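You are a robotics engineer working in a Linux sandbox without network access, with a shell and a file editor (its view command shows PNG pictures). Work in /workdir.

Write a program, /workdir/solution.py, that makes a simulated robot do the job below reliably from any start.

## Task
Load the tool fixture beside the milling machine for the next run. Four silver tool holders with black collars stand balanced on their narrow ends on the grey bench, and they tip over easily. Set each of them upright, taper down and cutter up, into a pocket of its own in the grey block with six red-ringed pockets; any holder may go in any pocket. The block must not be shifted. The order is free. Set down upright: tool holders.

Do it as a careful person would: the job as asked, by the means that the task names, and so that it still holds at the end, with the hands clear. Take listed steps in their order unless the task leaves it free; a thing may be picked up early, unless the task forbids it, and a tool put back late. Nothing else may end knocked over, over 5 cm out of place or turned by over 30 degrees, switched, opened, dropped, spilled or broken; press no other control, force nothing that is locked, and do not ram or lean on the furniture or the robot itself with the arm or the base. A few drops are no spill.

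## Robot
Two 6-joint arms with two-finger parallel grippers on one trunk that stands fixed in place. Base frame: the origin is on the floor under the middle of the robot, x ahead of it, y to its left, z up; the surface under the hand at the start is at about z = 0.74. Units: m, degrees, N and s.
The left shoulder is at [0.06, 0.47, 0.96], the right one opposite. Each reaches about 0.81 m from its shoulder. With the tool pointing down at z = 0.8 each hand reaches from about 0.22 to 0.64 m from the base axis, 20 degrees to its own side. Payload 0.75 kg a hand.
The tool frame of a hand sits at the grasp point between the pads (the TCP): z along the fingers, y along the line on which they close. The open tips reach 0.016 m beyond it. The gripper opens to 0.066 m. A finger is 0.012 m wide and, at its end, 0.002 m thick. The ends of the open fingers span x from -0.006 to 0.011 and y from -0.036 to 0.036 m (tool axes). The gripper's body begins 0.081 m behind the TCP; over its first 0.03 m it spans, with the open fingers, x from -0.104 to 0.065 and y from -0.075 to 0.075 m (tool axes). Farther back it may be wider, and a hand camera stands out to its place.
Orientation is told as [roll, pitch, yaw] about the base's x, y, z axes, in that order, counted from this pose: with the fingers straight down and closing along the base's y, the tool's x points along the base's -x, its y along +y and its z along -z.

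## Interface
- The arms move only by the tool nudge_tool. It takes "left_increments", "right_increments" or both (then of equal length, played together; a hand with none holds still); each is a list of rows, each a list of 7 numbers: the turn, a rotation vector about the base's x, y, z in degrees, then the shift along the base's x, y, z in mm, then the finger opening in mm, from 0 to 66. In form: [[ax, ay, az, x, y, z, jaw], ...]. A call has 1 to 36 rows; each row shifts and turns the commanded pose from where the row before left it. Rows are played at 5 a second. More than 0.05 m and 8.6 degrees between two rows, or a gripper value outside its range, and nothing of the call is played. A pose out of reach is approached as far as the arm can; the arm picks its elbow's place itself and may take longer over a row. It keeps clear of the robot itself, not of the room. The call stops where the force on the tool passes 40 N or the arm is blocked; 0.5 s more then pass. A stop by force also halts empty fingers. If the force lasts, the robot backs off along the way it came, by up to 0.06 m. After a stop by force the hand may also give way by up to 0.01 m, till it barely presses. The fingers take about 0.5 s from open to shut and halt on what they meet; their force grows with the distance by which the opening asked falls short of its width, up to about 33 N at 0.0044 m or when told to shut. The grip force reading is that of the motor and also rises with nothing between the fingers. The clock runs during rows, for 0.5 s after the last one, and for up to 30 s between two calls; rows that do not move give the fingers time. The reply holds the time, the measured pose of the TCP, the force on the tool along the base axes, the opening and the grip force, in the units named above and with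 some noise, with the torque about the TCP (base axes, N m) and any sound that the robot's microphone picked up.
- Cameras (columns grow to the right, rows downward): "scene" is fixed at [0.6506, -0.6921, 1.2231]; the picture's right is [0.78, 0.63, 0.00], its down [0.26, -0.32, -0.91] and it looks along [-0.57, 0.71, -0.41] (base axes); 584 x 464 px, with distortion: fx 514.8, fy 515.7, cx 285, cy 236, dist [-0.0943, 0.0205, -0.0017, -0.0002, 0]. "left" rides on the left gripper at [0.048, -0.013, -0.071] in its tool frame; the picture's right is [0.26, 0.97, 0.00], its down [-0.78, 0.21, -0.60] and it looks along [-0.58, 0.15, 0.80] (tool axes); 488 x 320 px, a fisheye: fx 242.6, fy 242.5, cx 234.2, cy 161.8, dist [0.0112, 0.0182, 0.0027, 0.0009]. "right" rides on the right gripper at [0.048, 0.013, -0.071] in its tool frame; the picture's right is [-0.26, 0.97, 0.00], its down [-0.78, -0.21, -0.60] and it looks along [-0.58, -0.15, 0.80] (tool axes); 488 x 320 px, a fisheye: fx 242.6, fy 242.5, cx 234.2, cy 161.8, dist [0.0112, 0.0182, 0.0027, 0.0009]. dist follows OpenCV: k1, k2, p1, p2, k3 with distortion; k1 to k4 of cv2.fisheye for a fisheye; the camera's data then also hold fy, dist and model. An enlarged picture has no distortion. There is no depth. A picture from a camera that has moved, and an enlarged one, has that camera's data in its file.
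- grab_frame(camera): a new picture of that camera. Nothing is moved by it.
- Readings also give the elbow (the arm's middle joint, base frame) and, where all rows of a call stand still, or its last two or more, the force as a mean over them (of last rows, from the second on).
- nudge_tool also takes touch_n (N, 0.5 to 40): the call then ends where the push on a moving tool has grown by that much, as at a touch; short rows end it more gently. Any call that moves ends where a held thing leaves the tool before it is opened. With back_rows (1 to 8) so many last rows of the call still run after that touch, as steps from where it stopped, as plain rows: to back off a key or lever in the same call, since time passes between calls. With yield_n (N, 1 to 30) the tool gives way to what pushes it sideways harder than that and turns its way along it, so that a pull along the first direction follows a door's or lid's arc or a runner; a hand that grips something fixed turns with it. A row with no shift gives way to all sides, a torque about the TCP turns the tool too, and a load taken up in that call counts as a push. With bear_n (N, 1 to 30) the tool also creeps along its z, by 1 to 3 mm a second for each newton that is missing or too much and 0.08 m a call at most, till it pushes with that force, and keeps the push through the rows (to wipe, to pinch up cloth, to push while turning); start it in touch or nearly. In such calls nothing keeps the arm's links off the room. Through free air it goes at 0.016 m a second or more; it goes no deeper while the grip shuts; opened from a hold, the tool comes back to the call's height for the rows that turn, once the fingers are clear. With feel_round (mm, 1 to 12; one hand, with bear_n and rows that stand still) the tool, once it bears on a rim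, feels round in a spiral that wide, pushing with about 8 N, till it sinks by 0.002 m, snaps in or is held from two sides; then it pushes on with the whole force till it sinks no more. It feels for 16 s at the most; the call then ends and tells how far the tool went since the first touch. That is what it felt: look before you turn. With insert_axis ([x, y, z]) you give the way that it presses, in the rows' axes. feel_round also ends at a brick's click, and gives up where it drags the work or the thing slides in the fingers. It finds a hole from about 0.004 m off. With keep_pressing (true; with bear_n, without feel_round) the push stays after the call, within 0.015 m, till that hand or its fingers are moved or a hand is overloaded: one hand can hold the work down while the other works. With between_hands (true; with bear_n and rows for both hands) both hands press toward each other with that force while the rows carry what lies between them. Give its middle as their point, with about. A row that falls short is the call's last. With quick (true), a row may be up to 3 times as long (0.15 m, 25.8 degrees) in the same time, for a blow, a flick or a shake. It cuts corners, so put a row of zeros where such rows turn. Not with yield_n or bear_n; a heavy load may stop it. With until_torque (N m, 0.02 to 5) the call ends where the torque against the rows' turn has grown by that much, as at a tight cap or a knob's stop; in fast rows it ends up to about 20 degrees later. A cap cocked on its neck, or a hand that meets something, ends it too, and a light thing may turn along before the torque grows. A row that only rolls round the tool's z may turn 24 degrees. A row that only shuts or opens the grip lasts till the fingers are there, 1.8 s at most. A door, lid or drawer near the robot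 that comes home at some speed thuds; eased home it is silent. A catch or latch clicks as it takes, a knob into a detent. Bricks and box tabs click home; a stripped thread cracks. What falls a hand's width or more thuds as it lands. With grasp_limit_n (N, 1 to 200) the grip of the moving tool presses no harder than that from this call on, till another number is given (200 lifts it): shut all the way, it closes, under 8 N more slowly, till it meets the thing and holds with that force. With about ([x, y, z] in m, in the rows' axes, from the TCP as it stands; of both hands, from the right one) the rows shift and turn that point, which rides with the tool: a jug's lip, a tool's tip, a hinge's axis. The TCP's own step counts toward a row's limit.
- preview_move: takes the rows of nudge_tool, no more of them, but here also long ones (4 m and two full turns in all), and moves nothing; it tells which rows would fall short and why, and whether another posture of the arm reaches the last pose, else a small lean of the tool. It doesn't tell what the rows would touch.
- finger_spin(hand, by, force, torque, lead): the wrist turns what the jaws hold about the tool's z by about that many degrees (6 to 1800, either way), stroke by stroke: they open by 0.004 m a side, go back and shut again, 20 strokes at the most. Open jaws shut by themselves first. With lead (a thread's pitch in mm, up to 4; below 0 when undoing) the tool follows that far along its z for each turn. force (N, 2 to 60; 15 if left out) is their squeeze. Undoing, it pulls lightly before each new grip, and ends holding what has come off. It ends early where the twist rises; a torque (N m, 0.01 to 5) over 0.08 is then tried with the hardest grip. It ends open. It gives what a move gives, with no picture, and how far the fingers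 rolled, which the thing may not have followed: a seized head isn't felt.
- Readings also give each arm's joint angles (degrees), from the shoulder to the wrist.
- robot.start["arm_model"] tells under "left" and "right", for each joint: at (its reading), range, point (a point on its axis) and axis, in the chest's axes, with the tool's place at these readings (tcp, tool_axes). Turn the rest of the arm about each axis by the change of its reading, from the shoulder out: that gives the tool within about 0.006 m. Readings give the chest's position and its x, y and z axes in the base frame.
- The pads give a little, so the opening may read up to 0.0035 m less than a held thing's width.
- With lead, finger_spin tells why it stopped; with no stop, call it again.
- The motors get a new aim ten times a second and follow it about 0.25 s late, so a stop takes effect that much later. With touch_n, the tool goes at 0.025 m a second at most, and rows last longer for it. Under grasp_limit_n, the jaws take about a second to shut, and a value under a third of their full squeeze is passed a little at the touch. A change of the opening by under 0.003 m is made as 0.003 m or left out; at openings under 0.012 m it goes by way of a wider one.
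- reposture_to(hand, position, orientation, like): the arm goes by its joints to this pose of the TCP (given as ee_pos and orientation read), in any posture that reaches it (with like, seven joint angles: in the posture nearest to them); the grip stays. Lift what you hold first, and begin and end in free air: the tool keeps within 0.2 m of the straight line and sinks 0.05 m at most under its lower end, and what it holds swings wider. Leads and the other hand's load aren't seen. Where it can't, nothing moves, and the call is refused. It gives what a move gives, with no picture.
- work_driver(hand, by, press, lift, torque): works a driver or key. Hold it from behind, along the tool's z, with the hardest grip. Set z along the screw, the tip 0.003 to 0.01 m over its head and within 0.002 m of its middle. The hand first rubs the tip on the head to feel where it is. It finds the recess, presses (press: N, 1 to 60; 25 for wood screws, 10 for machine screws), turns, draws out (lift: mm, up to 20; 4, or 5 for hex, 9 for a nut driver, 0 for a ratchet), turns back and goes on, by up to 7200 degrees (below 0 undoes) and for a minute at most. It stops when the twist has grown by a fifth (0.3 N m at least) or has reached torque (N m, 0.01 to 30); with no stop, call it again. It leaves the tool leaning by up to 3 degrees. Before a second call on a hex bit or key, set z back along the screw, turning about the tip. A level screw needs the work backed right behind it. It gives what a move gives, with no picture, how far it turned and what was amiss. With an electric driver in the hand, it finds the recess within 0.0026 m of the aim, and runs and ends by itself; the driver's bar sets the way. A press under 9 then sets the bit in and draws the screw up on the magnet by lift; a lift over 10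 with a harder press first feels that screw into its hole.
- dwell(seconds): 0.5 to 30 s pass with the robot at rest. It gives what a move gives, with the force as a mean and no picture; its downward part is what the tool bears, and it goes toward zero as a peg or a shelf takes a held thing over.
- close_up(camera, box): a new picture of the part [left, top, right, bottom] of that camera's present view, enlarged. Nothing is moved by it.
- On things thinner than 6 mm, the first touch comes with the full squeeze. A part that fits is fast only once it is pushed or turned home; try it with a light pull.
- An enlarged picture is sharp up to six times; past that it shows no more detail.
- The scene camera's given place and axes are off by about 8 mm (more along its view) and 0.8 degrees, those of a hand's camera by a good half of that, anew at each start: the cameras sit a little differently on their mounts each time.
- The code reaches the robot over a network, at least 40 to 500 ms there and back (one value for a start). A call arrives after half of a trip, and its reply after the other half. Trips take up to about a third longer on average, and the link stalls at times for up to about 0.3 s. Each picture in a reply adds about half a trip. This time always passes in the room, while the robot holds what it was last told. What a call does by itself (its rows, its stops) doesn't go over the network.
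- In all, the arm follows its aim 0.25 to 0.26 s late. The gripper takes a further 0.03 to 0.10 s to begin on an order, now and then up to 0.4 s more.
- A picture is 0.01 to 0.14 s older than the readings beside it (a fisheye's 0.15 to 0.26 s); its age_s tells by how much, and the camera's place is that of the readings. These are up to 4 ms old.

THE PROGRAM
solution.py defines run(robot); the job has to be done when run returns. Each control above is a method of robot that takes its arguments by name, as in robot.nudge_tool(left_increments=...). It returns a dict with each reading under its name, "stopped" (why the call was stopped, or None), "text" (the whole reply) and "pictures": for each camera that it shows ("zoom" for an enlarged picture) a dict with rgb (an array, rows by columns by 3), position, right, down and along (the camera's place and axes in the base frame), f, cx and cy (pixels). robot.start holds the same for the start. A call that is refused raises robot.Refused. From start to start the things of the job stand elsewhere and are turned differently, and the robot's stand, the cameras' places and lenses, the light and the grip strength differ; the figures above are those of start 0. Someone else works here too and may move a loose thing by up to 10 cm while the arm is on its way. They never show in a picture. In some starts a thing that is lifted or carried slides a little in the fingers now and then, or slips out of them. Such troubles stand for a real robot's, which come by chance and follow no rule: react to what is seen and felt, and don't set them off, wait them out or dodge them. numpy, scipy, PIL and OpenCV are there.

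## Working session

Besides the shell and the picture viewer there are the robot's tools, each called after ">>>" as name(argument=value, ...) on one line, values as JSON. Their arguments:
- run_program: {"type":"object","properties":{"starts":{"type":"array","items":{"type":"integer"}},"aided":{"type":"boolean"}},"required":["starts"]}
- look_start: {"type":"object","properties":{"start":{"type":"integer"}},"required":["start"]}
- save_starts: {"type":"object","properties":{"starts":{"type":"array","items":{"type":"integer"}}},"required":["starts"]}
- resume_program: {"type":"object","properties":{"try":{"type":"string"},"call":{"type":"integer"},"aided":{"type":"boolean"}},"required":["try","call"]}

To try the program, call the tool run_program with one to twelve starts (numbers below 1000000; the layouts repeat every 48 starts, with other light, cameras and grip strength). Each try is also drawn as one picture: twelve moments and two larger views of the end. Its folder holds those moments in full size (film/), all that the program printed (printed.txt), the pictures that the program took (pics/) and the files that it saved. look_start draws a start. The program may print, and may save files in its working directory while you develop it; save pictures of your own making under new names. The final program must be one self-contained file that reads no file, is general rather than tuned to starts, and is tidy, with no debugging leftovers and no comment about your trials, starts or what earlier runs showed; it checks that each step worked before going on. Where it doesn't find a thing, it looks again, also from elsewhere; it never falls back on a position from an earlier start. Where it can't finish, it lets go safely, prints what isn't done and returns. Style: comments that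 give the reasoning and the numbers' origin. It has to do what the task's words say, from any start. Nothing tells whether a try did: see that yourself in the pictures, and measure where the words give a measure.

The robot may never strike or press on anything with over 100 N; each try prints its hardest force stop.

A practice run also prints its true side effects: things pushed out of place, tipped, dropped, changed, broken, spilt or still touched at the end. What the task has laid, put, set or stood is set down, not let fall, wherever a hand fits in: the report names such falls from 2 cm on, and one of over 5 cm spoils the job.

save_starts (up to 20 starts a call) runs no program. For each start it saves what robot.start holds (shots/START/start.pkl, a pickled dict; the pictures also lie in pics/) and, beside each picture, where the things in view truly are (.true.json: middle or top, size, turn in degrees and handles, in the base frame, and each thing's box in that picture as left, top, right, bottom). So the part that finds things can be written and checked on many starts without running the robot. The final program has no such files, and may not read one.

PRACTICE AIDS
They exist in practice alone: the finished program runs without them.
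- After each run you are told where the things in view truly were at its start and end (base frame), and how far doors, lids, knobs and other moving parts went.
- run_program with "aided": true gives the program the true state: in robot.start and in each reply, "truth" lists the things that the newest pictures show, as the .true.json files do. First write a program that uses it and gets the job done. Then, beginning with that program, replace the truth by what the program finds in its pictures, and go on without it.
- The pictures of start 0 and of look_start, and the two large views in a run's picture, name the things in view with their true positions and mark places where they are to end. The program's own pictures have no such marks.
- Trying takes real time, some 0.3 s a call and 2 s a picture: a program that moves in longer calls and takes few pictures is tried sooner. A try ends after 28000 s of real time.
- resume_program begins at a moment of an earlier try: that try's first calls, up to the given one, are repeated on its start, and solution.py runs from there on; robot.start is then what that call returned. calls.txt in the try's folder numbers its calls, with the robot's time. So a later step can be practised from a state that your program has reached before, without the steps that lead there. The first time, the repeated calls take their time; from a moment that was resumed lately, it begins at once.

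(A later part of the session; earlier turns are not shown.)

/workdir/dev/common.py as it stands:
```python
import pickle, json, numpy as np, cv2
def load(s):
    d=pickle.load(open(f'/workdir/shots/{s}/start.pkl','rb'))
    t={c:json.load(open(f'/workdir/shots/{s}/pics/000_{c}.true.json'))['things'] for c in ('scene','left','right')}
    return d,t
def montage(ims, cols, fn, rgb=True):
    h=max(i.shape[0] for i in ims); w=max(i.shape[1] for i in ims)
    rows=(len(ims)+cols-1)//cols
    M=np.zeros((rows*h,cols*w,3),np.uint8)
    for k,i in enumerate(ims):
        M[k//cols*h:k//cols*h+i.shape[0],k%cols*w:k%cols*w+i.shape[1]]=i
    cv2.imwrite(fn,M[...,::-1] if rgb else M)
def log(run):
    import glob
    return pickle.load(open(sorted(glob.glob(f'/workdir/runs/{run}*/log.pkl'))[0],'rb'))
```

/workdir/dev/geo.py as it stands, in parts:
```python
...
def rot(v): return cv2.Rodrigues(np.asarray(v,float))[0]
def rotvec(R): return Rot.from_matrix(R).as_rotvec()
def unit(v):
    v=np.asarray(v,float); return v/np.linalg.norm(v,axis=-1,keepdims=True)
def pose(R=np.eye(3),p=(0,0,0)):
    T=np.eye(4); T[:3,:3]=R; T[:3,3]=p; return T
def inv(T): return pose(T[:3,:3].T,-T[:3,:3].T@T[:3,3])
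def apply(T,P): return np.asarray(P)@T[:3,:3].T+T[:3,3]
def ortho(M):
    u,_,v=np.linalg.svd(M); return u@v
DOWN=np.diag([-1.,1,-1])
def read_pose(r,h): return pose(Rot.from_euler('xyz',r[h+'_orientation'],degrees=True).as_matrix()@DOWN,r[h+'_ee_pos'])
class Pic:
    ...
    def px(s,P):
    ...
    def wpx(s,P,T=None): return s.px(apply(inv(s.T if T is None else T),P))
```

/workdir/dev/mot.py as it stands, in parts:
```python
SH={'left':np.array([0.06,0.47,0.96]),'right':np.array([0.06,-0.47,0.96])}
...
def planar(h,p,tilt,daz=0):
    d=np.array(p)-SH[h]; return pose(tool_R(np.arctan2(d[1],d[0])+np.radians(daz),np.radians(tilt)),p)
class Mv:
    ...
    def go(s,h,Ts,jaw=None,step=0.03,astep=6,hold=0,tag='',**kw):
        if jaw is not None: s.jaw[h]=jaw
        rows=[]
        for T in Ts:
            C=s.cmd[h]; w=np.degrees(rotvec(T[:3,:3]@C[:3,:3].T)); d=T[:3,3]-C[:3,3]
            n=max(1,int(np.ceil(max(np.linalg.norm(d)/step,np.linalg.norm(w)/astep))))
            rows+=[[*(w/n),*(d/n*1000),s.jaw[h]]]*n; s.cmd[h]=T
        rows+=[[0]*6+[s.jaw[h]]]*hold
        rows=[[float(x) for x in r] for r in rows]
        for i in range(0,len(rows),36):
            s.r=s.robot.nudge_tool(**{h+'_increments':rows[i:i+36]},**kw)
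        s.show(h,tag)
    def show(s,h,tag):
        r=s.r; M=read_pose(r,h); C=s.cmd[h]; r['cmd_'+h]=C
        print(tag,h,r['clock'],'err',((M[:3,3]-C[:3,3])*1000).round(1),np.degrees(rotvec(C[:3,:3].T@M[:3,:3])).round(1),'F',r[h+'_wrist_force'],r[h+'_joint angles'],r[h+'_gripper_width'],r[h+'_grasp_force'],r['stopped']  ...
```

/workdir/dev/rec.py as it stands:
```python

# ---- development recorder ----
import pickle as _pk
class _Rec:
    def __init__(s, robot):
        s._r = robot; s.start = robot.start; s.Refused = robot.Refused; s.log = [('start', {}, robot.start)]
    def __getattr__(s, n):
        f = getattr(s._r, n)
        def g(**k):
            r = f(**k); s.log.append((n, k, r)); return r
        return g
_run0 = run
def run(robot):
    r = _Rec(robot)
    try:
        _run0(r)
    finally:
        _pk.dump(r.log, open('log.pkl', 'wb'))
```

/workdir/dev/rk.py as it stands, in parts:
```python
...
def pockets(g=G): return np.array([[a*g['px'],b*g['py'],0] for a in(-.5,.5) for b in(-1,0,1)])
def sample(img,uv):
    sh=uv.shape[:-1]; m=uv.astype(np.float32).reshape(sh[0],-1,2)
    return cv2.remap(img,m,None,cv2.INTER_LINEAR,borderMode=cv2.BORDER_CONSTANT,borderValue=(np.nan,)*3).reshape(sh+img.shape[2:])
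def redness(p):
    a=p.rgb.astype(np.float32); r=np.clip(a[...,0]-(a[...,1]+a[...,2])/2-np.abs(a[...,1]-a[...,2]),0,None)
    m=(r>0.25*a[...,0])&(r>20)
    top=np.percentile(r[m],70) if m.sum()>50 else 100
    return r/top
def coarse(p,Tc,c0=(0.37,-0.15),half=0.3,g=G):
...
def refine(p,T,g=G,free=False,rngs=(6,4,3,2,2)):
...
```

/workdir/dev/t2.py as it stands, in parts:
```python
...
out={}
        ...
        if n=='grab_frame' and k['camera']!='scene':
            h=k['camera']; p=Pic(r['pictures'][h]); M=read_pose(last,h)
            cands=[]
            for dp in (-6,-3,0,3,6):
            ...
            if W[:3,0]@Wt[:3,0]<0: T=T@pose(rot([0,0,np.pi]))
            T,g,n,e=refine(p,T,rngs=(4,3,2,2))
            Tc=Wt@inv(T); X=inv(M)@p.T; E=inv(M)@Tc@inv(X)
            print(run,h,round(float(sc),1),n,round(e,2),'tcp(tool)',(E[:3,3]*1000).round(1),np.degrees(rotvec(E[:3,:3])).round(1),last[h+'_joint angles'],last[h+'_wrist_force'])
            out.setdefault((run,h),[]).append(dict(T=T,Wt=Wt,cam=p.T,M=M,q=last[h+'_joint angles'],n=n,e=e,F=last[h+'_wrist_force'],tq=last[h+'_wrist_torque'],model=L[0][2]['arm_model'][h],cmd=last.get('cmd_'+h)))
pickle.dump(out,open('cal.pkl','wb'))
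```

View /workdir/dev/a.png

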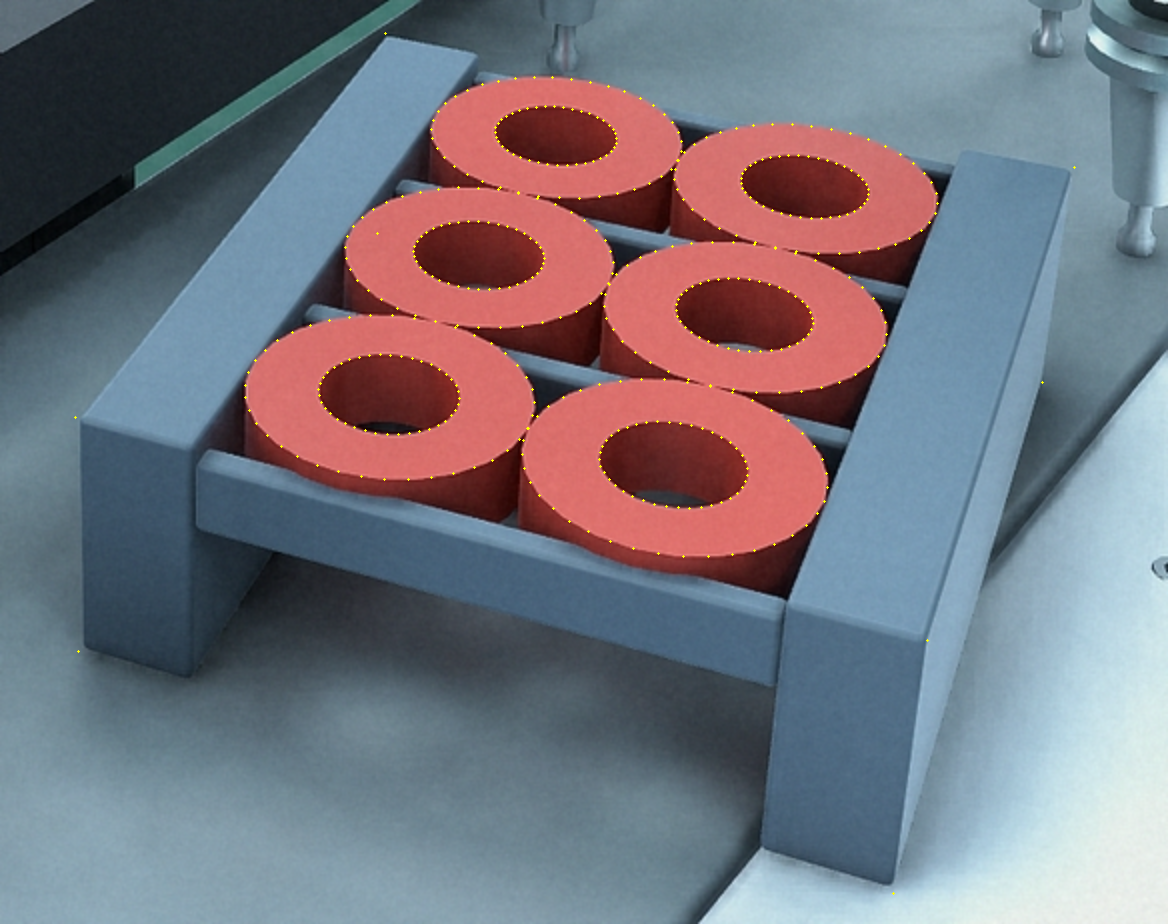

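```bash
cd /workdir/dev; python3 - <<'E'
s=open('t2.py').read()
a=s.index("            cands=[]"); b=s.index("            T,g,n,e=refine")
s=s[:a]+"""            img=np.clip((redness(p)-0.7)*5,-1,1); best=(-9,)
            Pr=np.concatenate([(pockets()[:,None]+U[::3]*rr).reshape(-1,3) for rr in (0.022,0.03,0.01)]); wt=np.repeat([1,1,-2],len(Pr)//3)
            for dp in np.arange(-3,3.1,.5):
              for dr in np.arange(-4,4.1,.5):
                for dz in np.arange(-6,6.1,1.5):
                  T=inv(M@pose(rot(np.radians([dr,dp,dz])))@inv(M)@p.T)@Wt
                  sc=(np.nan_to_num(sample(img,p.px(apply(T,Pr))[None]))*wt).mean()
                  if sc>best[0]: best=(sc,T)
            sc,T=best
"""+s[b:].replace("(4,3,2,2)","(4,3,3,2,2,2)")
open('t2.py','w').write(s)
E
python3 t2.py > t2.out; grep start4 t2.out | cut -c5-120 | awk 'NR%3==0'
cat > t3.py <<'E'
from common import *; from geo import *
np.set_printoptions(suppress=True,linewidth=200,precision=2)
D=pickle.load(open('cal.pkl','rb'))
J=[0,1,3,4,5,6]
def fk(m,q):
    T=np.eye(4); ax=[];pt=[]
    for i,j in enumerate(J):
        a=unit(m['axis'][j]); p=np.array(m['point'][j])+[0,0,0.96]
        ax.append(T[:3,:3]@a); pt.append(apply(T,p))
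        R=rot(a*(q[i]-np.radians(m['at'][j]))); T=T@pose(R,p-R@p)
    return T@pose(ortho(np.array(m['tool_axes']).T),np.array(m['tcp'])+[0,0,0.96]),np.array(ax),np.array(pt)
for key,obs in D.items():
    obs=[o for o in obs if o['n']>280]
    for o in obs:
        F,ax,pt=fk(o['model'],np.radians(np.array(o['q'])[J])); o['fkerr']=(F[:3,3]-o['M'][:3,3])*1000
        p=o['M'][:3,3]; o['J']=np.vstack([np.cross(ax,p-pt).T,ax.T])
        ms=[((pt[1]+pt[2])/2*0.6+pt[2]*0.4,0.8,2),((pt[2]+pt[4])/2,0.75,3),(pt[4]*0.5+p*0.5,0.8,6)]
        o['g']=np.array([sum(np.cross(c-pt[i],[0,0,-9.8*m])@ax[i] for c,m,n in ms if i<n) for i in range(6)])
        o['tau']=o['J'].T@np.r_[o['F'],o['tq']]
    print(key,len(obs),'fkerr',np.abs([o['fkerr'] for o in obs]).max(0))
    for name,sg,sb in (('const',1e-4,1e-4),('sag',0.3,1e-4),('sag+tau',0.3,0.3)):
        sig=np.r_[np.radians([1,1,1,3,2,4]),[.004]*3,np.radians([.5]*3),np.radians([sg]*3),np.radians([sb]*3),.0004,.0004,np.radians(.3)]
        def res(x):
            x=x*sig; out=[]
            for o in obs:
                dq=x[:6].copy(); dq[[1,2,4]]+=x[12:15]*o['g'][[1,2,4]]; dq[:3]+=x[15:18]*o['tau'][:3]; d=o['J']@dq
                M=o['M']; Mt=pose(rot(d[3:])@M[:3,:3],M[:3,3]+d[:3])
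                C=Mt@inv(M)@o['cam']@pose(rot(x[9:12]),x[6:9]); W=C@o['T']
                out.append(np.r_[(W[:3,3]-o['Wt'][:3,3]-[x[18],x[19],0])*1000,np.degrees(rotvec(W[:3,:3]@o['Wt'][:3,:3].T)-[0,0,x[20]])])
            return np.array(out)
        r=least_squares(lambda x:np.r_[(res(x)/[.7,.7,.7,.2,.2,.15]).ravel(),x],np.zeros(len(sig)),loss='soft_l1'); x=r.x*sig
        print('   ',name,'rms',np.sqrt((res(r.x)**2).mean(0)),'dq',np.degrees(x[:6]),'cam',x[6:9]*1000,np.degrees(x[9:12]),'sag',np.degrees(x[12:15]),np.degrees(x[15:18]))
E
python3 t3.py
```

```text
start4 left 1.0 381 0.25 tcp(tool) [1.5 3.8 2.3] [-0.4  0.8  0.7] [47.7, -11.1, 0.0, 115.2, 4.8, 42.5, -6.8] [7.3, -
start4 left 1.2 431 0.23 tcp(tool) [2.3 2.6 4. ] [-0.4  0.7  0.5] [64.3, 10.9, 0.0, 96.0, 6.3, 45.3, -10.7] [-6.4, 1
start4 left 1.1 374 0.25 tcp(tool) [1.7 2.6 3.4] [-0.3  0.6  0.7] [58.6, 19.0, 0.0, 88.7, 2.1, 36.4, -2.1] [-9.3, 14
start4 left 0.9 415 0.24 tcp(tool) [2.2 2.9 2. ] [-0.5  0.7  0.5] [64.2, -19.1, 0.0, 122.5, 2.0, 43.1, -2.1] [1.1, -
start4 left 0.9 350 0.24 tcp(tool) [1.5 2.8 3.1] [-0.7  0.6  0.5] [54.5, 14.5, 0.0, 89.4, 1.6, 53.0, -1.2] [-8.5, 14
start4 left 1.0 394 0.24 tcp(tool) [1.8 2.9 2.6] [-0.5  0.7  0.6] [53.0, 2.4, 0.0, 103.9, 1.9, 42.3, -1.6] [-4.9, 6.
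start4 right 1.1 387 0.27 tcp(tool) [ 8.   0.6 -1.1] [-1.2 -1.1  3.5] [50.2, -18.1, 0.0, 129.6, -5.6, 43.9, 13.9] [9
start4 right 0.9 318 0.31 tcp(tool) [ 7.9  2.  -0.8] [-1.8 -1.2  2.9] [30.0, -11.0, 0.0, 114.5, 0.9, 75.3, 6.2] [-9.
start4 right 1.0 330 0.29 tcp(tool) [7.1 1.1 0.5] [-2.  -1.4  2.8] [23.6, -9.3, 0.0, 109.2, 1.2, 76.0, -0.8] [-1.1, 
start4 right 0.9 324 0.27 tcp(tool) [ 7.4  1.2 -1.2] [-1.3 -1.7  3.4] [40.4, -6.9, 0.0, 112.9, 1.4, 57.7, -1.6] [8.2
start4 right 0.8 289 0.25 tcp(tool) [ 7.8  1.3 -1. ] [-1.5 -1.5  3.4] [22.3, -24.7, 0.0, 127.3, 1.5, 56.8, -1.8] [10
start4 right 1.0 326 0.31 tcp(tool) [ 6.3  1.4 -1.7] [-1.7 -1.2  2.9] [23.0, -14.3, 0.0, 115.6, 1.1, 74.5, -1.2] [-1
('005_start0', 'left') 16 fkerr [0.39 0.48 0.46]
    const rms [0.29 0.65 0.56 0.06 0.12 0.07] dq [ 0.33  0.73 -0.35 -0.4   0.09 -3.02] cam [ 1.63  2.91 -9.27] [0.1  0.19 0.19] sag [ 0. -0. -0.] [-0.  0.  0.]
    sag rms [0.28 0.69 0.5  0.07 0.12 0.07] dq [ 0.3   0.37 -0.05 -0.4   0.03 -3.07] cam [ 1.37  2.86 -8.38] [0.18 0.2  0.18] sag [ 0.02 -0.02 -0.01] [-0.  0. -0.]
    sag+tau rms [0.29 0.69 0.48 0.07 0.12 0.07] dq [ 0.28  0.3  -0.13 -0.39  0.03 -3.09] cam [ 1.22  2.69 -8.39] [0.21 0.2  0.19] sag [ 0.03  0.   -0.01] [-0.02 -0.   -0.  ]
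('005_start0', 'right') 18 fkerr [0.67 0.51 0.66]
    const rms [0.22 0.22 0.52 0.06 0.16 0.05] dq [-0.19 -0.63  0.32  0.65 -0.23 -4.3 ] cam [-2.55 -3.   -1.62] [ 0.56 -0.32 -0.27] sag [ 0. -0. -0.] [-0.  0.  0.]
    sag rms [0.23 0.22 0.51 0.07 0.15 0.05] dq [-0.2  -0.84  0.37  0.67 -0.3  -4.32] cam [-2.49 -2.71 -1.24] [ 0.63 -0.34 -0.29] sag [0.02 0.02 0.01] [-0.  0.  0.]
    sag+tau rms [0.24 0.17 0.5  0.06 0.15 0.05] dq [-0.22 -0.8   0.54  0.68 -0.26 -4.34] cam [-2.38 -2.62 -1.25] [ 0.57 -0.34 -0.27] sag [ 0.01 -0.03  0.01] [-0.04  0.02  0.  ]
('005_start1', 'left') 15 fkerr [0.48 0.52 0.72]
    const rms [1.   0.86 0.68 0.1  0.14 0.15] dq [ 0.94  0.71  0.02 -3.19 -0.02  2.38] cam [-2.96  5.75 -0.07] [-0.28  0.56  0.22] sag [-0. -0.  0.] [ 0. -0. -0.]
    sag rms [0.99 0.83 0.63 0.09 0.14 0.15] dq [ 0.96  1.05  0.19 -3.18  0.04  2.41] cam [-2.6   5.58 -0.99] [-0.35  0.54  0.26] sag [-0.02 -0.11  0.09] [ 0. -0. -0.]
    sag+tau rms [0.98 0.82 0.5  0.09 0.13 0.15] dq [ 0.94  0.75  0.04 -3.2   0.02  2.43] cam [-2.84  5.22 -0.45] [-0.26  0.53  0.27] sag [ 0.01 -0.05  0.05] [ 0.   -0.01 -0.01]
('005_start1', 'right') 17 fkerr [0.4  0.41 0.63]
    const rms [0.45 0.44 0.44 0.11 0.16 0.07] dq [-1.6  -0.32  0.06  2.26  2.41  0.21] cam [-1.49 -0.36  2.38] [0.22 0.46 0.32] sag [-0. -0. -0.] [0. 0. 0.]
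    sag rms [0.5  0.5  0.38 0.11 0.17 0.07] dq [-1.7   0.    0.11  2.27  2.48  0.19] cam [-1.3  -0.5   2.03] [0.13 0.47 0.33] sag [-0.03 -0.06 -0.11] [0. 0. 0.]
    sag+tau rms [0.49 0.49 0.38 0.11 0.17 0.07] dq [-1.69  0.01  0.06  2.27  2.48  0.2 ] cam [-1.4  -0.39  2.18] [0.13 0.47 0.32] sag [-0.04 -0.05 -0.1 ] [ 0.03 -0.    0.  ]
('005_start4', 'left') 15 fkerr [0.4  0.32 0.71]
    const rms [0.39 0.54 0.42 0.06 0.05 0.07] dq [ 0.18  0.31  0.08 -0.61  0.48  0.06] cam [2.26 1.6  1.53] [-0.22  0.12  0.07] sag [ 0.  0. -0.] [ 0.  0. -0.]
    sag rms [0.39 0.52 0.43 0.06 0.06 0.07] dq [ 0.17  0.27 -0.21 -0.61  0.46  0.06] cam [2.12 1.7  1.57] [-0.22  0.12  0.07] sag [ 0.    0.09 -0.02] [ 0.  0. -0.]
    sag+tau rms [0.37 0.45 0.46 0.06 0.05 0.07] dq [ 0.17  0.38 -0.1  -0.58  0.55  0.06] cam [2.2  1.38 1.14] [-0.27  0.13  0.08] sag [0.   0.02 0.01] [-0.    0.02 -0.01]
('005_start4', 'right') 18 fkerr [0.47 0.48 0.41]
    const rms [0.24 0.28 0.32 0.1  0.11 0.05] dq [-0.48 -0.22  0.23  1.75 -0.64  1.85] cam [-4.27 -6.6  -5.07] [-0.76  0.25  0.3 ] sag [ 0. -0. -0.] [ 0. -0.  0.]
    sag rms [0.25 0.28 0.31 0.1  0.11 0.05] dq [-0.48 -0.22  0.28  1.75 -0.65  1.85] cam [-4.23 -6.52 -5.16] [-0.77  0.26  0.3 ] sag [ 0.   -0.01 -0.05] [ 0. -0.  0.]
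    sag+tau rms [0.27 0.27 0.26 0.1  0.11 0.05] dq [-0.47 -0.13  0.19  1.75 -0.69  1.85] cam [-4.3  -6.34 -5.5 ] [-0.81  0.27  0.3 ] sag [-0.    0.02 -0.01] [ 0.01 -0.03  0.01]
```

```bash
cd /workdir/dev; cat > t4.py <<'E'
from common import *; from rk import *
L=log('004')
p=Pic(L[2][2]['pictures']['zoom']); sc,W=coarse(p,p.T); T,g,n,e=refine(p,inv(p.T)@W,rngs=(8,6,4,3,2,2))
W=p.T@T; yaw=np.arctan2(W[1,0],W[0,0]); print(np.degrees(yaw))
Tc=pose(rot([0,0,np.radians(14)]),[.353,-.118,.81])@inv(T); print(Tc[:3,3],p.T[:3,3])
outs=[]
for i,c in ((1,[0.269,-0.371]),(3,[0.419,0.099]),(3,[0.347,0.209])):
    p=Pic(L[i][2]['pictures']['zoom']); d=unit(np.r_[np.array(c)-Tc[:2,3],0]); s=np.cross(d,[0,0,1]); K=7
    r=np.arange(-35*K,35*K)/K/1000; z=np.arange(170*K,-10*K,-1)/K/1000
    P=np.r_[c,0.74]+r[None,:,None]*s+z[:,None,None]*np.array([0,0,1])
    im=cv2.remap(p.rgb,p.wpx(P,Tc).astype(np.float32),None,cv2.INTER_CUBIC)
    im=(255*(im/255.)**0.75).astype(np.uint8)
    for zz in range(0,171,10):
        cv2.putText(im,str(zz),(0,(170-zz)*K),0,0.5,(255,255,0))
        for rr in range(-30,31,5): cv2.circle(im,((35+rr)*K,(170-zz)*K),2 if rr%10==0 else 1,(255,0,0),-1)
    outs.append(im)
montage(outs,3,'a.png')
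E
python3 t4.py
```

```text
13.468966071444758
[ 0.65342429 -0.69594039  1.21214724] [ 0.6506 -0.6921  1.2231]
```

View /workdir/dev/a.png

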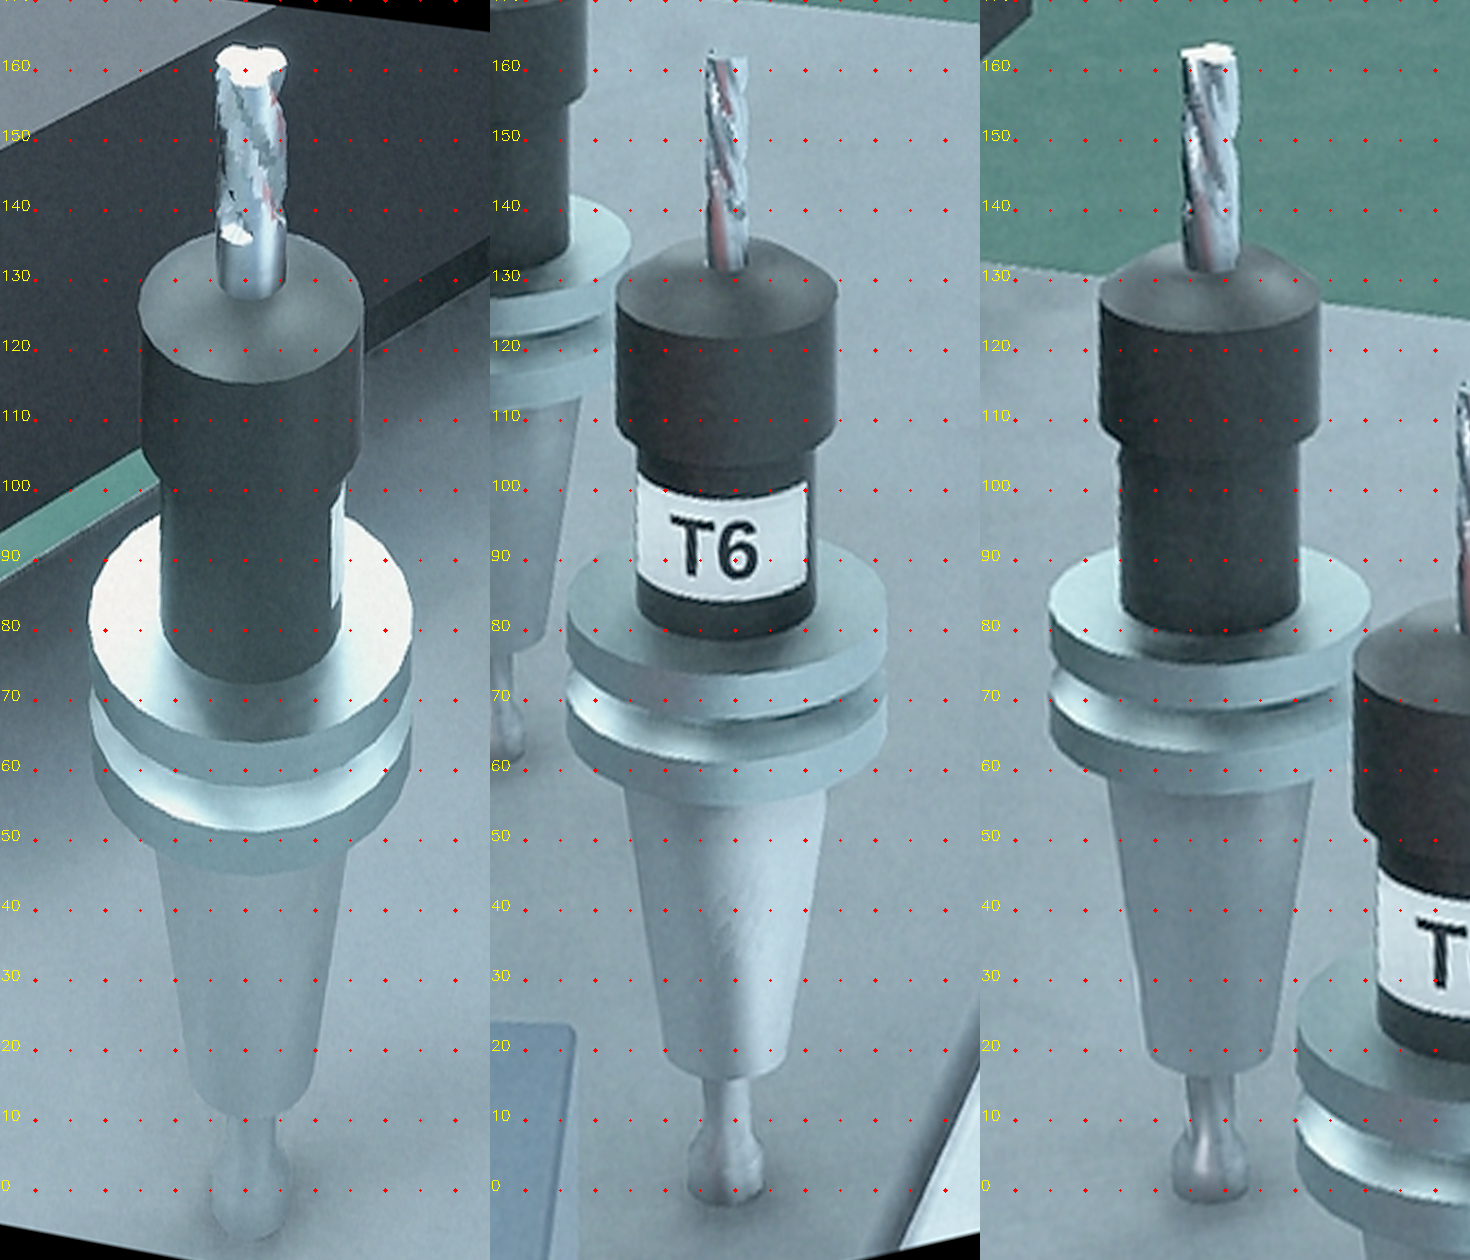

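```bash
cd /workdir/dev; cat > t5.py <<'E'
from common import *; from geo import *
np.set_printoptions(suppress=True,linewidth=200,precision=2)
exec(open('t3.py').read().split("D=pickle")[0]); src=open('t3.py').read(); exec(src[src.index('J=[0'):src.index('for key')])
def ik(m,T,q):
    q=q.copy()
    for _ in range(10):
        F,ax,pt=fk(m,q); Jm=np.vstack([np.cross(ax,F[:3,3]-pt).T,ax.T])
        q+=np.linalg.solve(Jm,np.r_[T[:3,3]-F[:3,3],rotvec(T[:3,:3]@F[:3,:3].T)])
    return q,Jm
for run in ('005_start0','005_start1','005_start4'):
  L=log(run)
  for h in ('left','right'):
    m=L[0][2]['arm_model'][h]; M0=read_pose(L[0][2],h); qp=None; E=[];S=[];TAU=[]
    for n,k,r in L:
        if n=='nudge_tool' and h+'_increments' in k and 'cmd_'+h in r:
            C=r['cmd_'+h].copy(); C[:3,:3]=C[:3,:3]@M0[:3,:3].T@DOWN
            q,Jm=ik(m,read_pose(r,h),np.radians(np.array(r[h+'_joint angles'])[J])); qc,_=ik(m,C,q)
            if qp is not None and np.abs(qc-qp).max()>1e-3:
                E.append(np.degrees(qc-q)); S.append(np.degrees(qc-qp)); TAU.append(Jm.T@np.r_[r[h+'_wrist_force'],r[h+'_wrist_torque']])
                if run=='005_start0' and h=='left': print(S[-1].round(0),E[-1],TAU[-1])
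            qp=qc
    E,S,TAU=np.array(E),np.array(S),np.array(TAU)
    print(run,h,'+',np.array([np.median(E[S[:,i]>2,i]) for i in range(6)]),'-',np.array([np.median(E[S[:,i]<-2,i]) for i in range(6)]))
    fit=np.array([np.polyfit(TAU[:,i],E[:,i],1) for i in range(6)]); print('     deg/Nm',fit[:,0],'bias',fit[:,1],'res',np.array([np.std(E[:,i]-np.polyval(fit[i],TAU[:,i])) for i in range(6)]))
E
python3 t5.py 2>/dev/null
```

```text
[ 27.  -6.  17.   1. -50.  -1.] [ 0.47 -0.03  1.29 -1.11 -1.77  1.28] [-0.67 -1.14 -2.62 -0.18 -0.86  0.01]
[ -2.  27. -28.  -1.  16.   1.] [ 0.29  0.32 -0.49 -1.01 -0.13  1.12] [0.37 1.84 5.41 0.14 2.64 0.02]
[ -3. -16.  16.   4. -13.  -6.] [ 0.03 -1.37  0.93 -0.65 -1.01  0.6 ] [ 0.68  0.06 -4.13  0.22 -2.21 -0.08]
[ 22.  18. -14.  -3.   2.   6.] [ 0.34  0.92 -0.68 -0.63 -0.87  0.71] [-0.55  0.48  3.96 -0.09  2.51  0.06]
[-17. -18.  15.   0.  -4.  -0.] [ 0.68 -0.79  0.68 -1.36 -1.28  1.74] [-0.13 -0.24 -4.29  0.11 -2.19  0.06]
[  6.   2.  13.   9. -25. -10.] [ 1.42  0.85  1.14 -2.9  -2.47  3.57] [ 0.06 -2.52 -2.95 -0.03 -0.79 -0.1 ]
[-11. -11.   1.  -8.  19.   9.] [ 0.59 -0.58  0.36 -1.41 -1.03  1.74] [ 0.46  1.04 -1.81  0.09 -1.57 -0.06]
[ 13.  30. -37.  -1.  10.   1.] [ 0.61 -0.01  0.12 -0.88 -0.77  0.81] [-0.77  1.35  5.23 -0.12  2.7   0.1 ]
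[ 14. -15.  16. -23.   4.  43.] [ 0.34 -1.21  0.37 -0.72  0.05  0.68] [ 0.42 -0.13 -4.48 -0.32 -2.89  0.06]
[-16.  13. -16.  23.   1. -42.] [ 0.19 -0.04  0.27 -0.71 -0.58  0.53] [ 0.35  0.86  4.66 -0.03  2.59 -0.06]
[10. -5. 10.  0. -6. -0.] [ 0.5  -1.48  0.39 -0.63 -1.04  0.72] [ 0.21  0.05 -4.67  0.09 -2.69 -0.  ]
[ -9.  27. -47.   1.  41.  -6.] [ 0.22  0.36 -1.07 -0.68  0.18  0.3 ] [0.63 2.52 6.55 0.24 4.54 0.04]
[  3. -25.  50.   0. -56.   5.] [ 0.37 -1.48  0.71 -1.41 -1.4   1.49] [-0.68  0.59 -4.36  0.02 -2.26  0.08]
[ 9. -5.  4. -0.  5.  0.] [-0.05 -0.8   0.43 -0.19 -1.17  0.07] [-0.54  0.54 -4.14 -0.03 -2.7   0.03]
[  8. -19.  22. -56.   3.  76.] [ 0.44 -0.47  0.28 -1.38  0.13  1.65] [ 0.34  0.7  -3.23 -0.49 -1.67  0.08]
[-11.  38. -63.  55.  35. -75.] [-0.01  0.15  0.33 -0.37 -0.94  0.25] [0.49 2.1  5.93 0.03 3.72 0.02]
[-42. -37.  40.  -0.  19.   0.] [-0.13 -0.83  1.07 -0.39 -0.95 -0.04] [ 0.18 -0.15 -4.17  0.33 -2.9   0.07]
005_start0 left + [ 0.44  0.32  0.7  -0.68 -0.77  1.49] - [ 0.21 -0.81 -0.18 -1.05 -1.34  0.53]
     deg/Nm [-0.13  0.05 -0.1   0.62  0.08 -5.23] bias [ 0.38 -0.41  0.31 -0.97 -0.87  1.12] res [0.34 0.75 0.43 0.6  0.63 0.79]
005_start0 right + [-0.01  0.75  0.61 -0.15 -0.69  0.16] - [ 0.03 -0.74 -0.23 -0.31 -1.38  0.22]
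     deg/Nm [ 0.07  0.21 -0.11 -0.23  0.08 -0.21] bias [ 0.01 -0.07  0.19 -0.27 -0.9   0.19] res [0.25 0.72 0.35 0.14 0.39 0.36]
005_start1 left + [ 0.61  0.61  1.29 -1.23 -1.22  1.67] - [ 0.3  -1.09  0.37 -1.35 -2.3   1.17]
     deg/Nm [-0.18 -0.22 -0.11  0.63  0.12  0.41] bias [ 0.43 -0.1   0.91 -1.4  -1.7   1.37] res [0.18 0.85 0.24 0.53 0.51 0.69]
005_start1 right + [ 0.48  0.75  0.74 -0.38 -0.6   0.52] - [ 0.06 -0.84 -0.24 -0.41 -1.3   0.57]
     deg/Nm [-0.42 -0.05 -0.12 -0.    0.06  1.69] bias [ 0.24 -0.1   0.28 -0.41 -0.93  0.47] res [0.18 0.83 0.18 0.19 0.37 0.27]
005_start4 left + [ 0.29  0.68  1.04 -0.4  -0.9   0.55] - [-0.08 -0.76 -0.39 -0.75 -1.98  0.16]
     deg/Nm [-0.32 -0.13 -0.15  0.08  0.19  1.58] bias [ 0.12  0.09  0.42 -0.59 -1.44  0.4 ] res [0.17 0.8  0.22 0.25 0.36 0.44]
005_start4 right + [ 0.67  0.96  0.95 -0.71 -1.04  0.88] - [ 0.28 -0.77  0.21 -0.97 -1.71  0.85]
     deg/Nm [-0.41 -0.06 -0.08  0.04  0.11 -3.47] bias [ 0.47  0.17  0.59 -0.69 -1.42  0.68] res [0.21 0.76 0.24 0.16 0.33 0.31]
```

```bash
cd /workdir/dev; cat > t6.py <<'E'
exec(open('t5.py').read().split("for run in")[0])
for run in ('005_start0','005_start1','005_start4'):
  L=log(run)
  for h in ('left','right'):
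    m=L[0][2]['arm_model'][h]; M0=read_pose(L[0][2],h); qp=np.radians(np.array(m['at'])[J]); O=[]
    for n,k,r in L:
        if n=='nudge_tool' and h+'_increments' in k and 'cmd_'+h in r:
            C=r['cmd_'+h]; M=read_pose(r,h)
            q,Jm=ik(m,M,np.radians(np.array(r[h+'_joint angles'])[J]))
            F,ax,pt=fk(m,q); p=M[:3,3]
            ms=[((pt[1]+pt[2])/2*0.6+pt[2]*0.4,0.8,2),((pt[2]+pt[4])/2,0.75,3),(pt[4]*0.5+p*0.5,0.8,6)]
            g=np.array([sum(np.cross(c-pt[i],[0,0,-9.8*mm])@ax[i] for c,mm,n in ms if i<n) for i in range(6)])
            if np.abs(q-qp).max()>2e-2: O.append((np.r_[C[:3,3]-M[:3,3],rotvec(C[:3,:3]@M[:3,:3].T)],Jm,np.degrees(q-qp),g,np.abs(np.array(k[h+'_increments'])[:,:6]).sum(1).astype(bool).sum()))
            qp=q
    def res(x): return np.array([(np.degrees(np.linalg.solve(Jm,e+x[:6]*np.r_[[1e-3]*3,[.01745]*3]))-x[6:12]*np.sign(dq)-x[12:18]*g)*(np.abs(dq)>1.5) for e,Jm,dq,g,n in O])
    r=least_squares(lambda x:np.r_[res(x).ravel(),x*0.02],np.zeros(18),loss='soft_l1',f_scale=0.1)
    print(run,h,L[0][2][h+'_orientation'],'off',r.x[:6],'delta',r.x[6:12],'sag',r.x[[13,14,16]],'rms',res(r.x).std(0))
    if run=='005_start0' and h=='left':
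        for o,e in zip(O,res(r.x)): print((o[2]/o[4]).round(1),e+r.x[6:12]*np.sign(o[2]))
E
python3 t6.py 2>/dev/null
```

```text
005_start0 left [0.6, 0.5, 0.0] off [-1.12  2.35  0.85 -0.73  0.43 -0.6 ] delta [0.13 0.7  0.32 0.   0.23 0.14] sag [-0.16  0.16 -1.9 ] rms [0.32 0.32 0.37 0.14 0.4  0.48]
[-3.4 -4.2  3.8  0.1  0.3 -6.5] [-0.6  -0.35  0.28  0.   -0.05 -1.42]
[ 3.3 -0.8  2.1  0.2 -6.1 -0.3] [-0.04 -0.11  0.77  0.05 -0.27 -0.  ]
[-0.5  6.8 -6.5 -0.2  3.6  0.2] [-0.02  0.78 -0.84 -0.    0.81  0.14]
[-1.  -4.7  4.9  1.1 -4.  -1.8] [-0.4  -1.15  0.46  0.31  0.36 -0.48]
[ 3.5  2.6 -2.  -0.6  0.3  0.9] [ 0.2   1.27 -0.77 -0.08 -0.14  0.  ]
[-2.9 -2.8  2.3  0.2 -0.6 -0.2] [ 0.26 -0.63  0.23  0.    0.08 -0.14]
[ 1.6  0.3  4.3  3.4 -7.9 -3.9] [ 1.04  0.7   0.88 -0.43 -0.95  1.06]
[-2.6 -2.4  0.5 -2.4  4.5  2.7] [-0.01 -0.61 -0.17  0.01  0.53  0.08]
[ 1.8  4.2 -5.3 -0.2  1.3  0.2] [ 0.38  0.48 -0.09 -0.    0.23 -0.03]
[ 3.5 -3.4  4.1 -5.9  0.7 10.7] [ 0.07 -1.04  0.08  0.17  0.75 -0.37]
[ -3.8   3.   -4.    5.8   0.5 -10.6] [-0.06  0.45  0.02 -0.02  0.38 -0.29]
[ 2.5 -0.8  2.4  0.  -1.4 -0.1] [ 0.34 -1.16  0.31  0.   -0.27 -0.14]
[ -2.3   6.3 -11.4   0.2  10.   -1.3] [ 0.1   1.01 -0.86  0.    0.29 -0.34]
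[ 0.5 -3.9  8.   0.1 -9.   0.6] [ 0.13 -1.11  0.58  0.   -0.32  0.27]
[ 3.  -1.9  1.4 -0.5  1.5  0.6] [-0.2  -0.55  0.32 -0.   -0.26 -0.75]
[ 1.3 -3.2  3.8 -9.1  0.2 12.5] [ 0.16 -0.75 -0.06 -0.07  0.23  0.21]
[ -1.5   5.3  -9.1   7.7   5.2 -10.5] [-0.11  0.68  0.4  -0.03 -0.52 -0.29]
[-3.2 -2.8  3.  -0.   1.4  0. ] [-0.67 -0.37  0.34 -0.   -0.19  0.14]
005_start0 right [-0.5, 0.3, 0.0] off [-6.61 -5.1  -4.47 -0.33  1.29  0.28] delta [ 0.1   0.74  0.32 -0.13  0.19  0.03] sag [-0.1   0.37 -1.17] rms [0.17 0.25 0.34 0.08 0.18 0.22]
005_start1 left [0.5, 0.4, 0.0] off [ 0.19 -0.13  4.93 -0.77  0.48 -0.69] delta [0.16 0.92 0.54 0.1  0.32 0.03] sag [-0.08  0.02 -1.74] rms [0.1  0.32 0.18 0.12 0.24 0.27]
005_start1 right [-0.5, 0.3, 0.0] off [ 0.68 -0.39  3.04  0.54 -0.09  0.5 ] delta [ 0.16  0.82  0.46  0.28  0.21 -0.  ] sag [-0.07 -0.05 -2.59] rms [0.18 0.28 0.21 0.18 0.17 0.25]
005_start4 left [0.6, 0.3, -0.1] off [-2.25  2.36  0.97  0.04  0.97 -0.45] delta [0.21 0.66 0.62 0.21 0.38 0.17] sag [-0.05  0.04 -0.13] rms [0.16 0.28 0.27 0.13 0.26 0.31]
005_start4 right [-0.5, 0.3, 0.1] off [-1.75 -2.15  1.45  0.47  0.87  0.2 ] delta [ 0.17  0.84  0.27  0.15  0.21 -0.03] sag [-0.02  0.08 -1.24] rms [0.17 0.31 0.21 0.09 0.31 0.19]
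```

```bash
cd /workdir/dev; cat >> mot.py <<'E'
J=[0,1,3,4,5,6]
def fk(m,q):
    T=np.eye(4); ax=[];pt=[]
    for i,j in enumerate(J):
        a=unit(m['axis'][j]); p=np.array(m['point'][j])+[0,0,0.96]
        ax.append(T[:3,:3]@a); pt.append(apply(T,p))
        R=rot(a*(q[i]-np.radians(m['at'][j]))); T=T@pose(R,p-R@p)
    return T@pose(ortho(np.array(m['tool_axes']).T),np.array(m['tcp'])+[0,0,0.96]),np.array(ax),np.array(pt)
_out=open('dbg.txt','w')
import builtins
def print(*a): builtins.print(*a,file=_out,flush=True)
np.set_printoptions(suppress=True,linewidth=200,precision=2)
E
cat > exp3.py <<'E'
def run(robot):
    m=Mv(robot); h='left'
    m.go('right',[planar('right',[0.30,-0.50,1.05],0)])
    T=planar(h,[0.40,0.05,1.0],45); m.go(h,[T],hold=2,tag='go')
    u=unit(np.r_[T[:2,3]-SH[h][:2],0]); v=np.cross([0,0,1],u); B=np.array([u,v,[0,0,1]])
    def rel(): 
        M=read_pose(m.r,h); return f"cmd {(B@(m.cmd[h][:3,3]-T[:3,3])*1000).round(1)} got {(B@(M[:3,3]-T[:3,3])*1000).round(1)} rot {(B@np.degrees(rotvec(M[:3,:3]@T[:3,:3].T))).round(1)} F {(B@m.r[h+'_wrist_force']).round(0)} q {m.r[h+'_joint angles']}"
    m.show=lambda h,tag: print(tag,rel())
    for name,d in (('z',B[2]),('r',u),('t',v)):
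        for s in [3,6,9,12,15,12,9,6,3,0,-3,-6]:
            m.go(h,[pose(T[:3,:3],T[:3,3]+d*s/1000)],tag=name)
    for tgt in ([0,0,-30],[30,0,0],[0,20,20]):
        G=pose(T[:3,:3],T[:3,3]+np.array(tgt)@B/1000); m.go(h,[G],step=0.005,tag='slow%s'%tgt)
        for i in range(5):
            M=read_pose(m.r,h); C=m.cmd[h]
            m.go(h,[pose(G[:3,:3]@M[:3,:3].T@C[:3,:3],C[:3,3]+G[:3,3]-M[:3,3])],tag='  fb')
        m.r=robot.dwell(seconds=5); m.show(h,'  dwell')
E
cat geo.py mot.py exp3.py rec.py > ../solution.py
```

```text
(no output)
```

>>> run_program(starts=[1], aided=true)

```text
start 1: the program ran to its end; ended at 69 s after 59 calls; force stops 0; side effects: none; picture: runs/006_start1/film.png
truly, at the start (base frame, m): tool holder middle [0.327, 0.058, 0.821], turned -178.0 degrees; tool holder rack middle [0.363, -0.139, 0.775], turned 172.0 degrees; tool holder middle [0.295, -0.405, 0.821], turned -102.0 degrees; tool holder middle [0.252, 0.053, 0.821], turned 96.0 degrees; tool holder middle [0.287, 0.226, 0.821], turned -116.0 degrees
truly, at the end (base frame, m): tool holder middle [0.327, 0.058, 0.821], turned -178.0 degrees; tool holder rack middle [0.363, -0.139, 0.775], turned 172.0 degrees; tool holder middle [0.295, -0.405, 0.821], turned -102.0 degrees; tool holder middle [0.252, 0.053, 0.821], turned 96.0 degrees; tool holder middle [0.287, 0.226, 0.821], turned -116.0 degrees; vice jaw middle [0.354, -0.73, 0.806], slid to 0.0 (shut 0.0, open 0.008); vice screw middle [0.377, -0.73, 0.789], turned to -0.0 degrees (shut 0.0, open -720.0); fixture pallet middle [0.32, -0.73, 0.774], turned -90.0 degrees; aluminium blank middle [0.55, -0.503, 0.758], turned -91.0 degrees; parts tray middle [0.55, -0.56, 0.751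], turned -90.0 degrees; aluminium blank middle [0.55, -0.615, 0.758], turned -89.0 degrees
truly, parts that move: vice jaw slides from 0 (shut) to 8 (open) mm: 0 at the start, 0 to 0 on the way, 0 at the end; vice screw turns from 0 (shut) to -720 (open) degrees: -0 at the start, -0 to -0 on the way, -0 at the end
```

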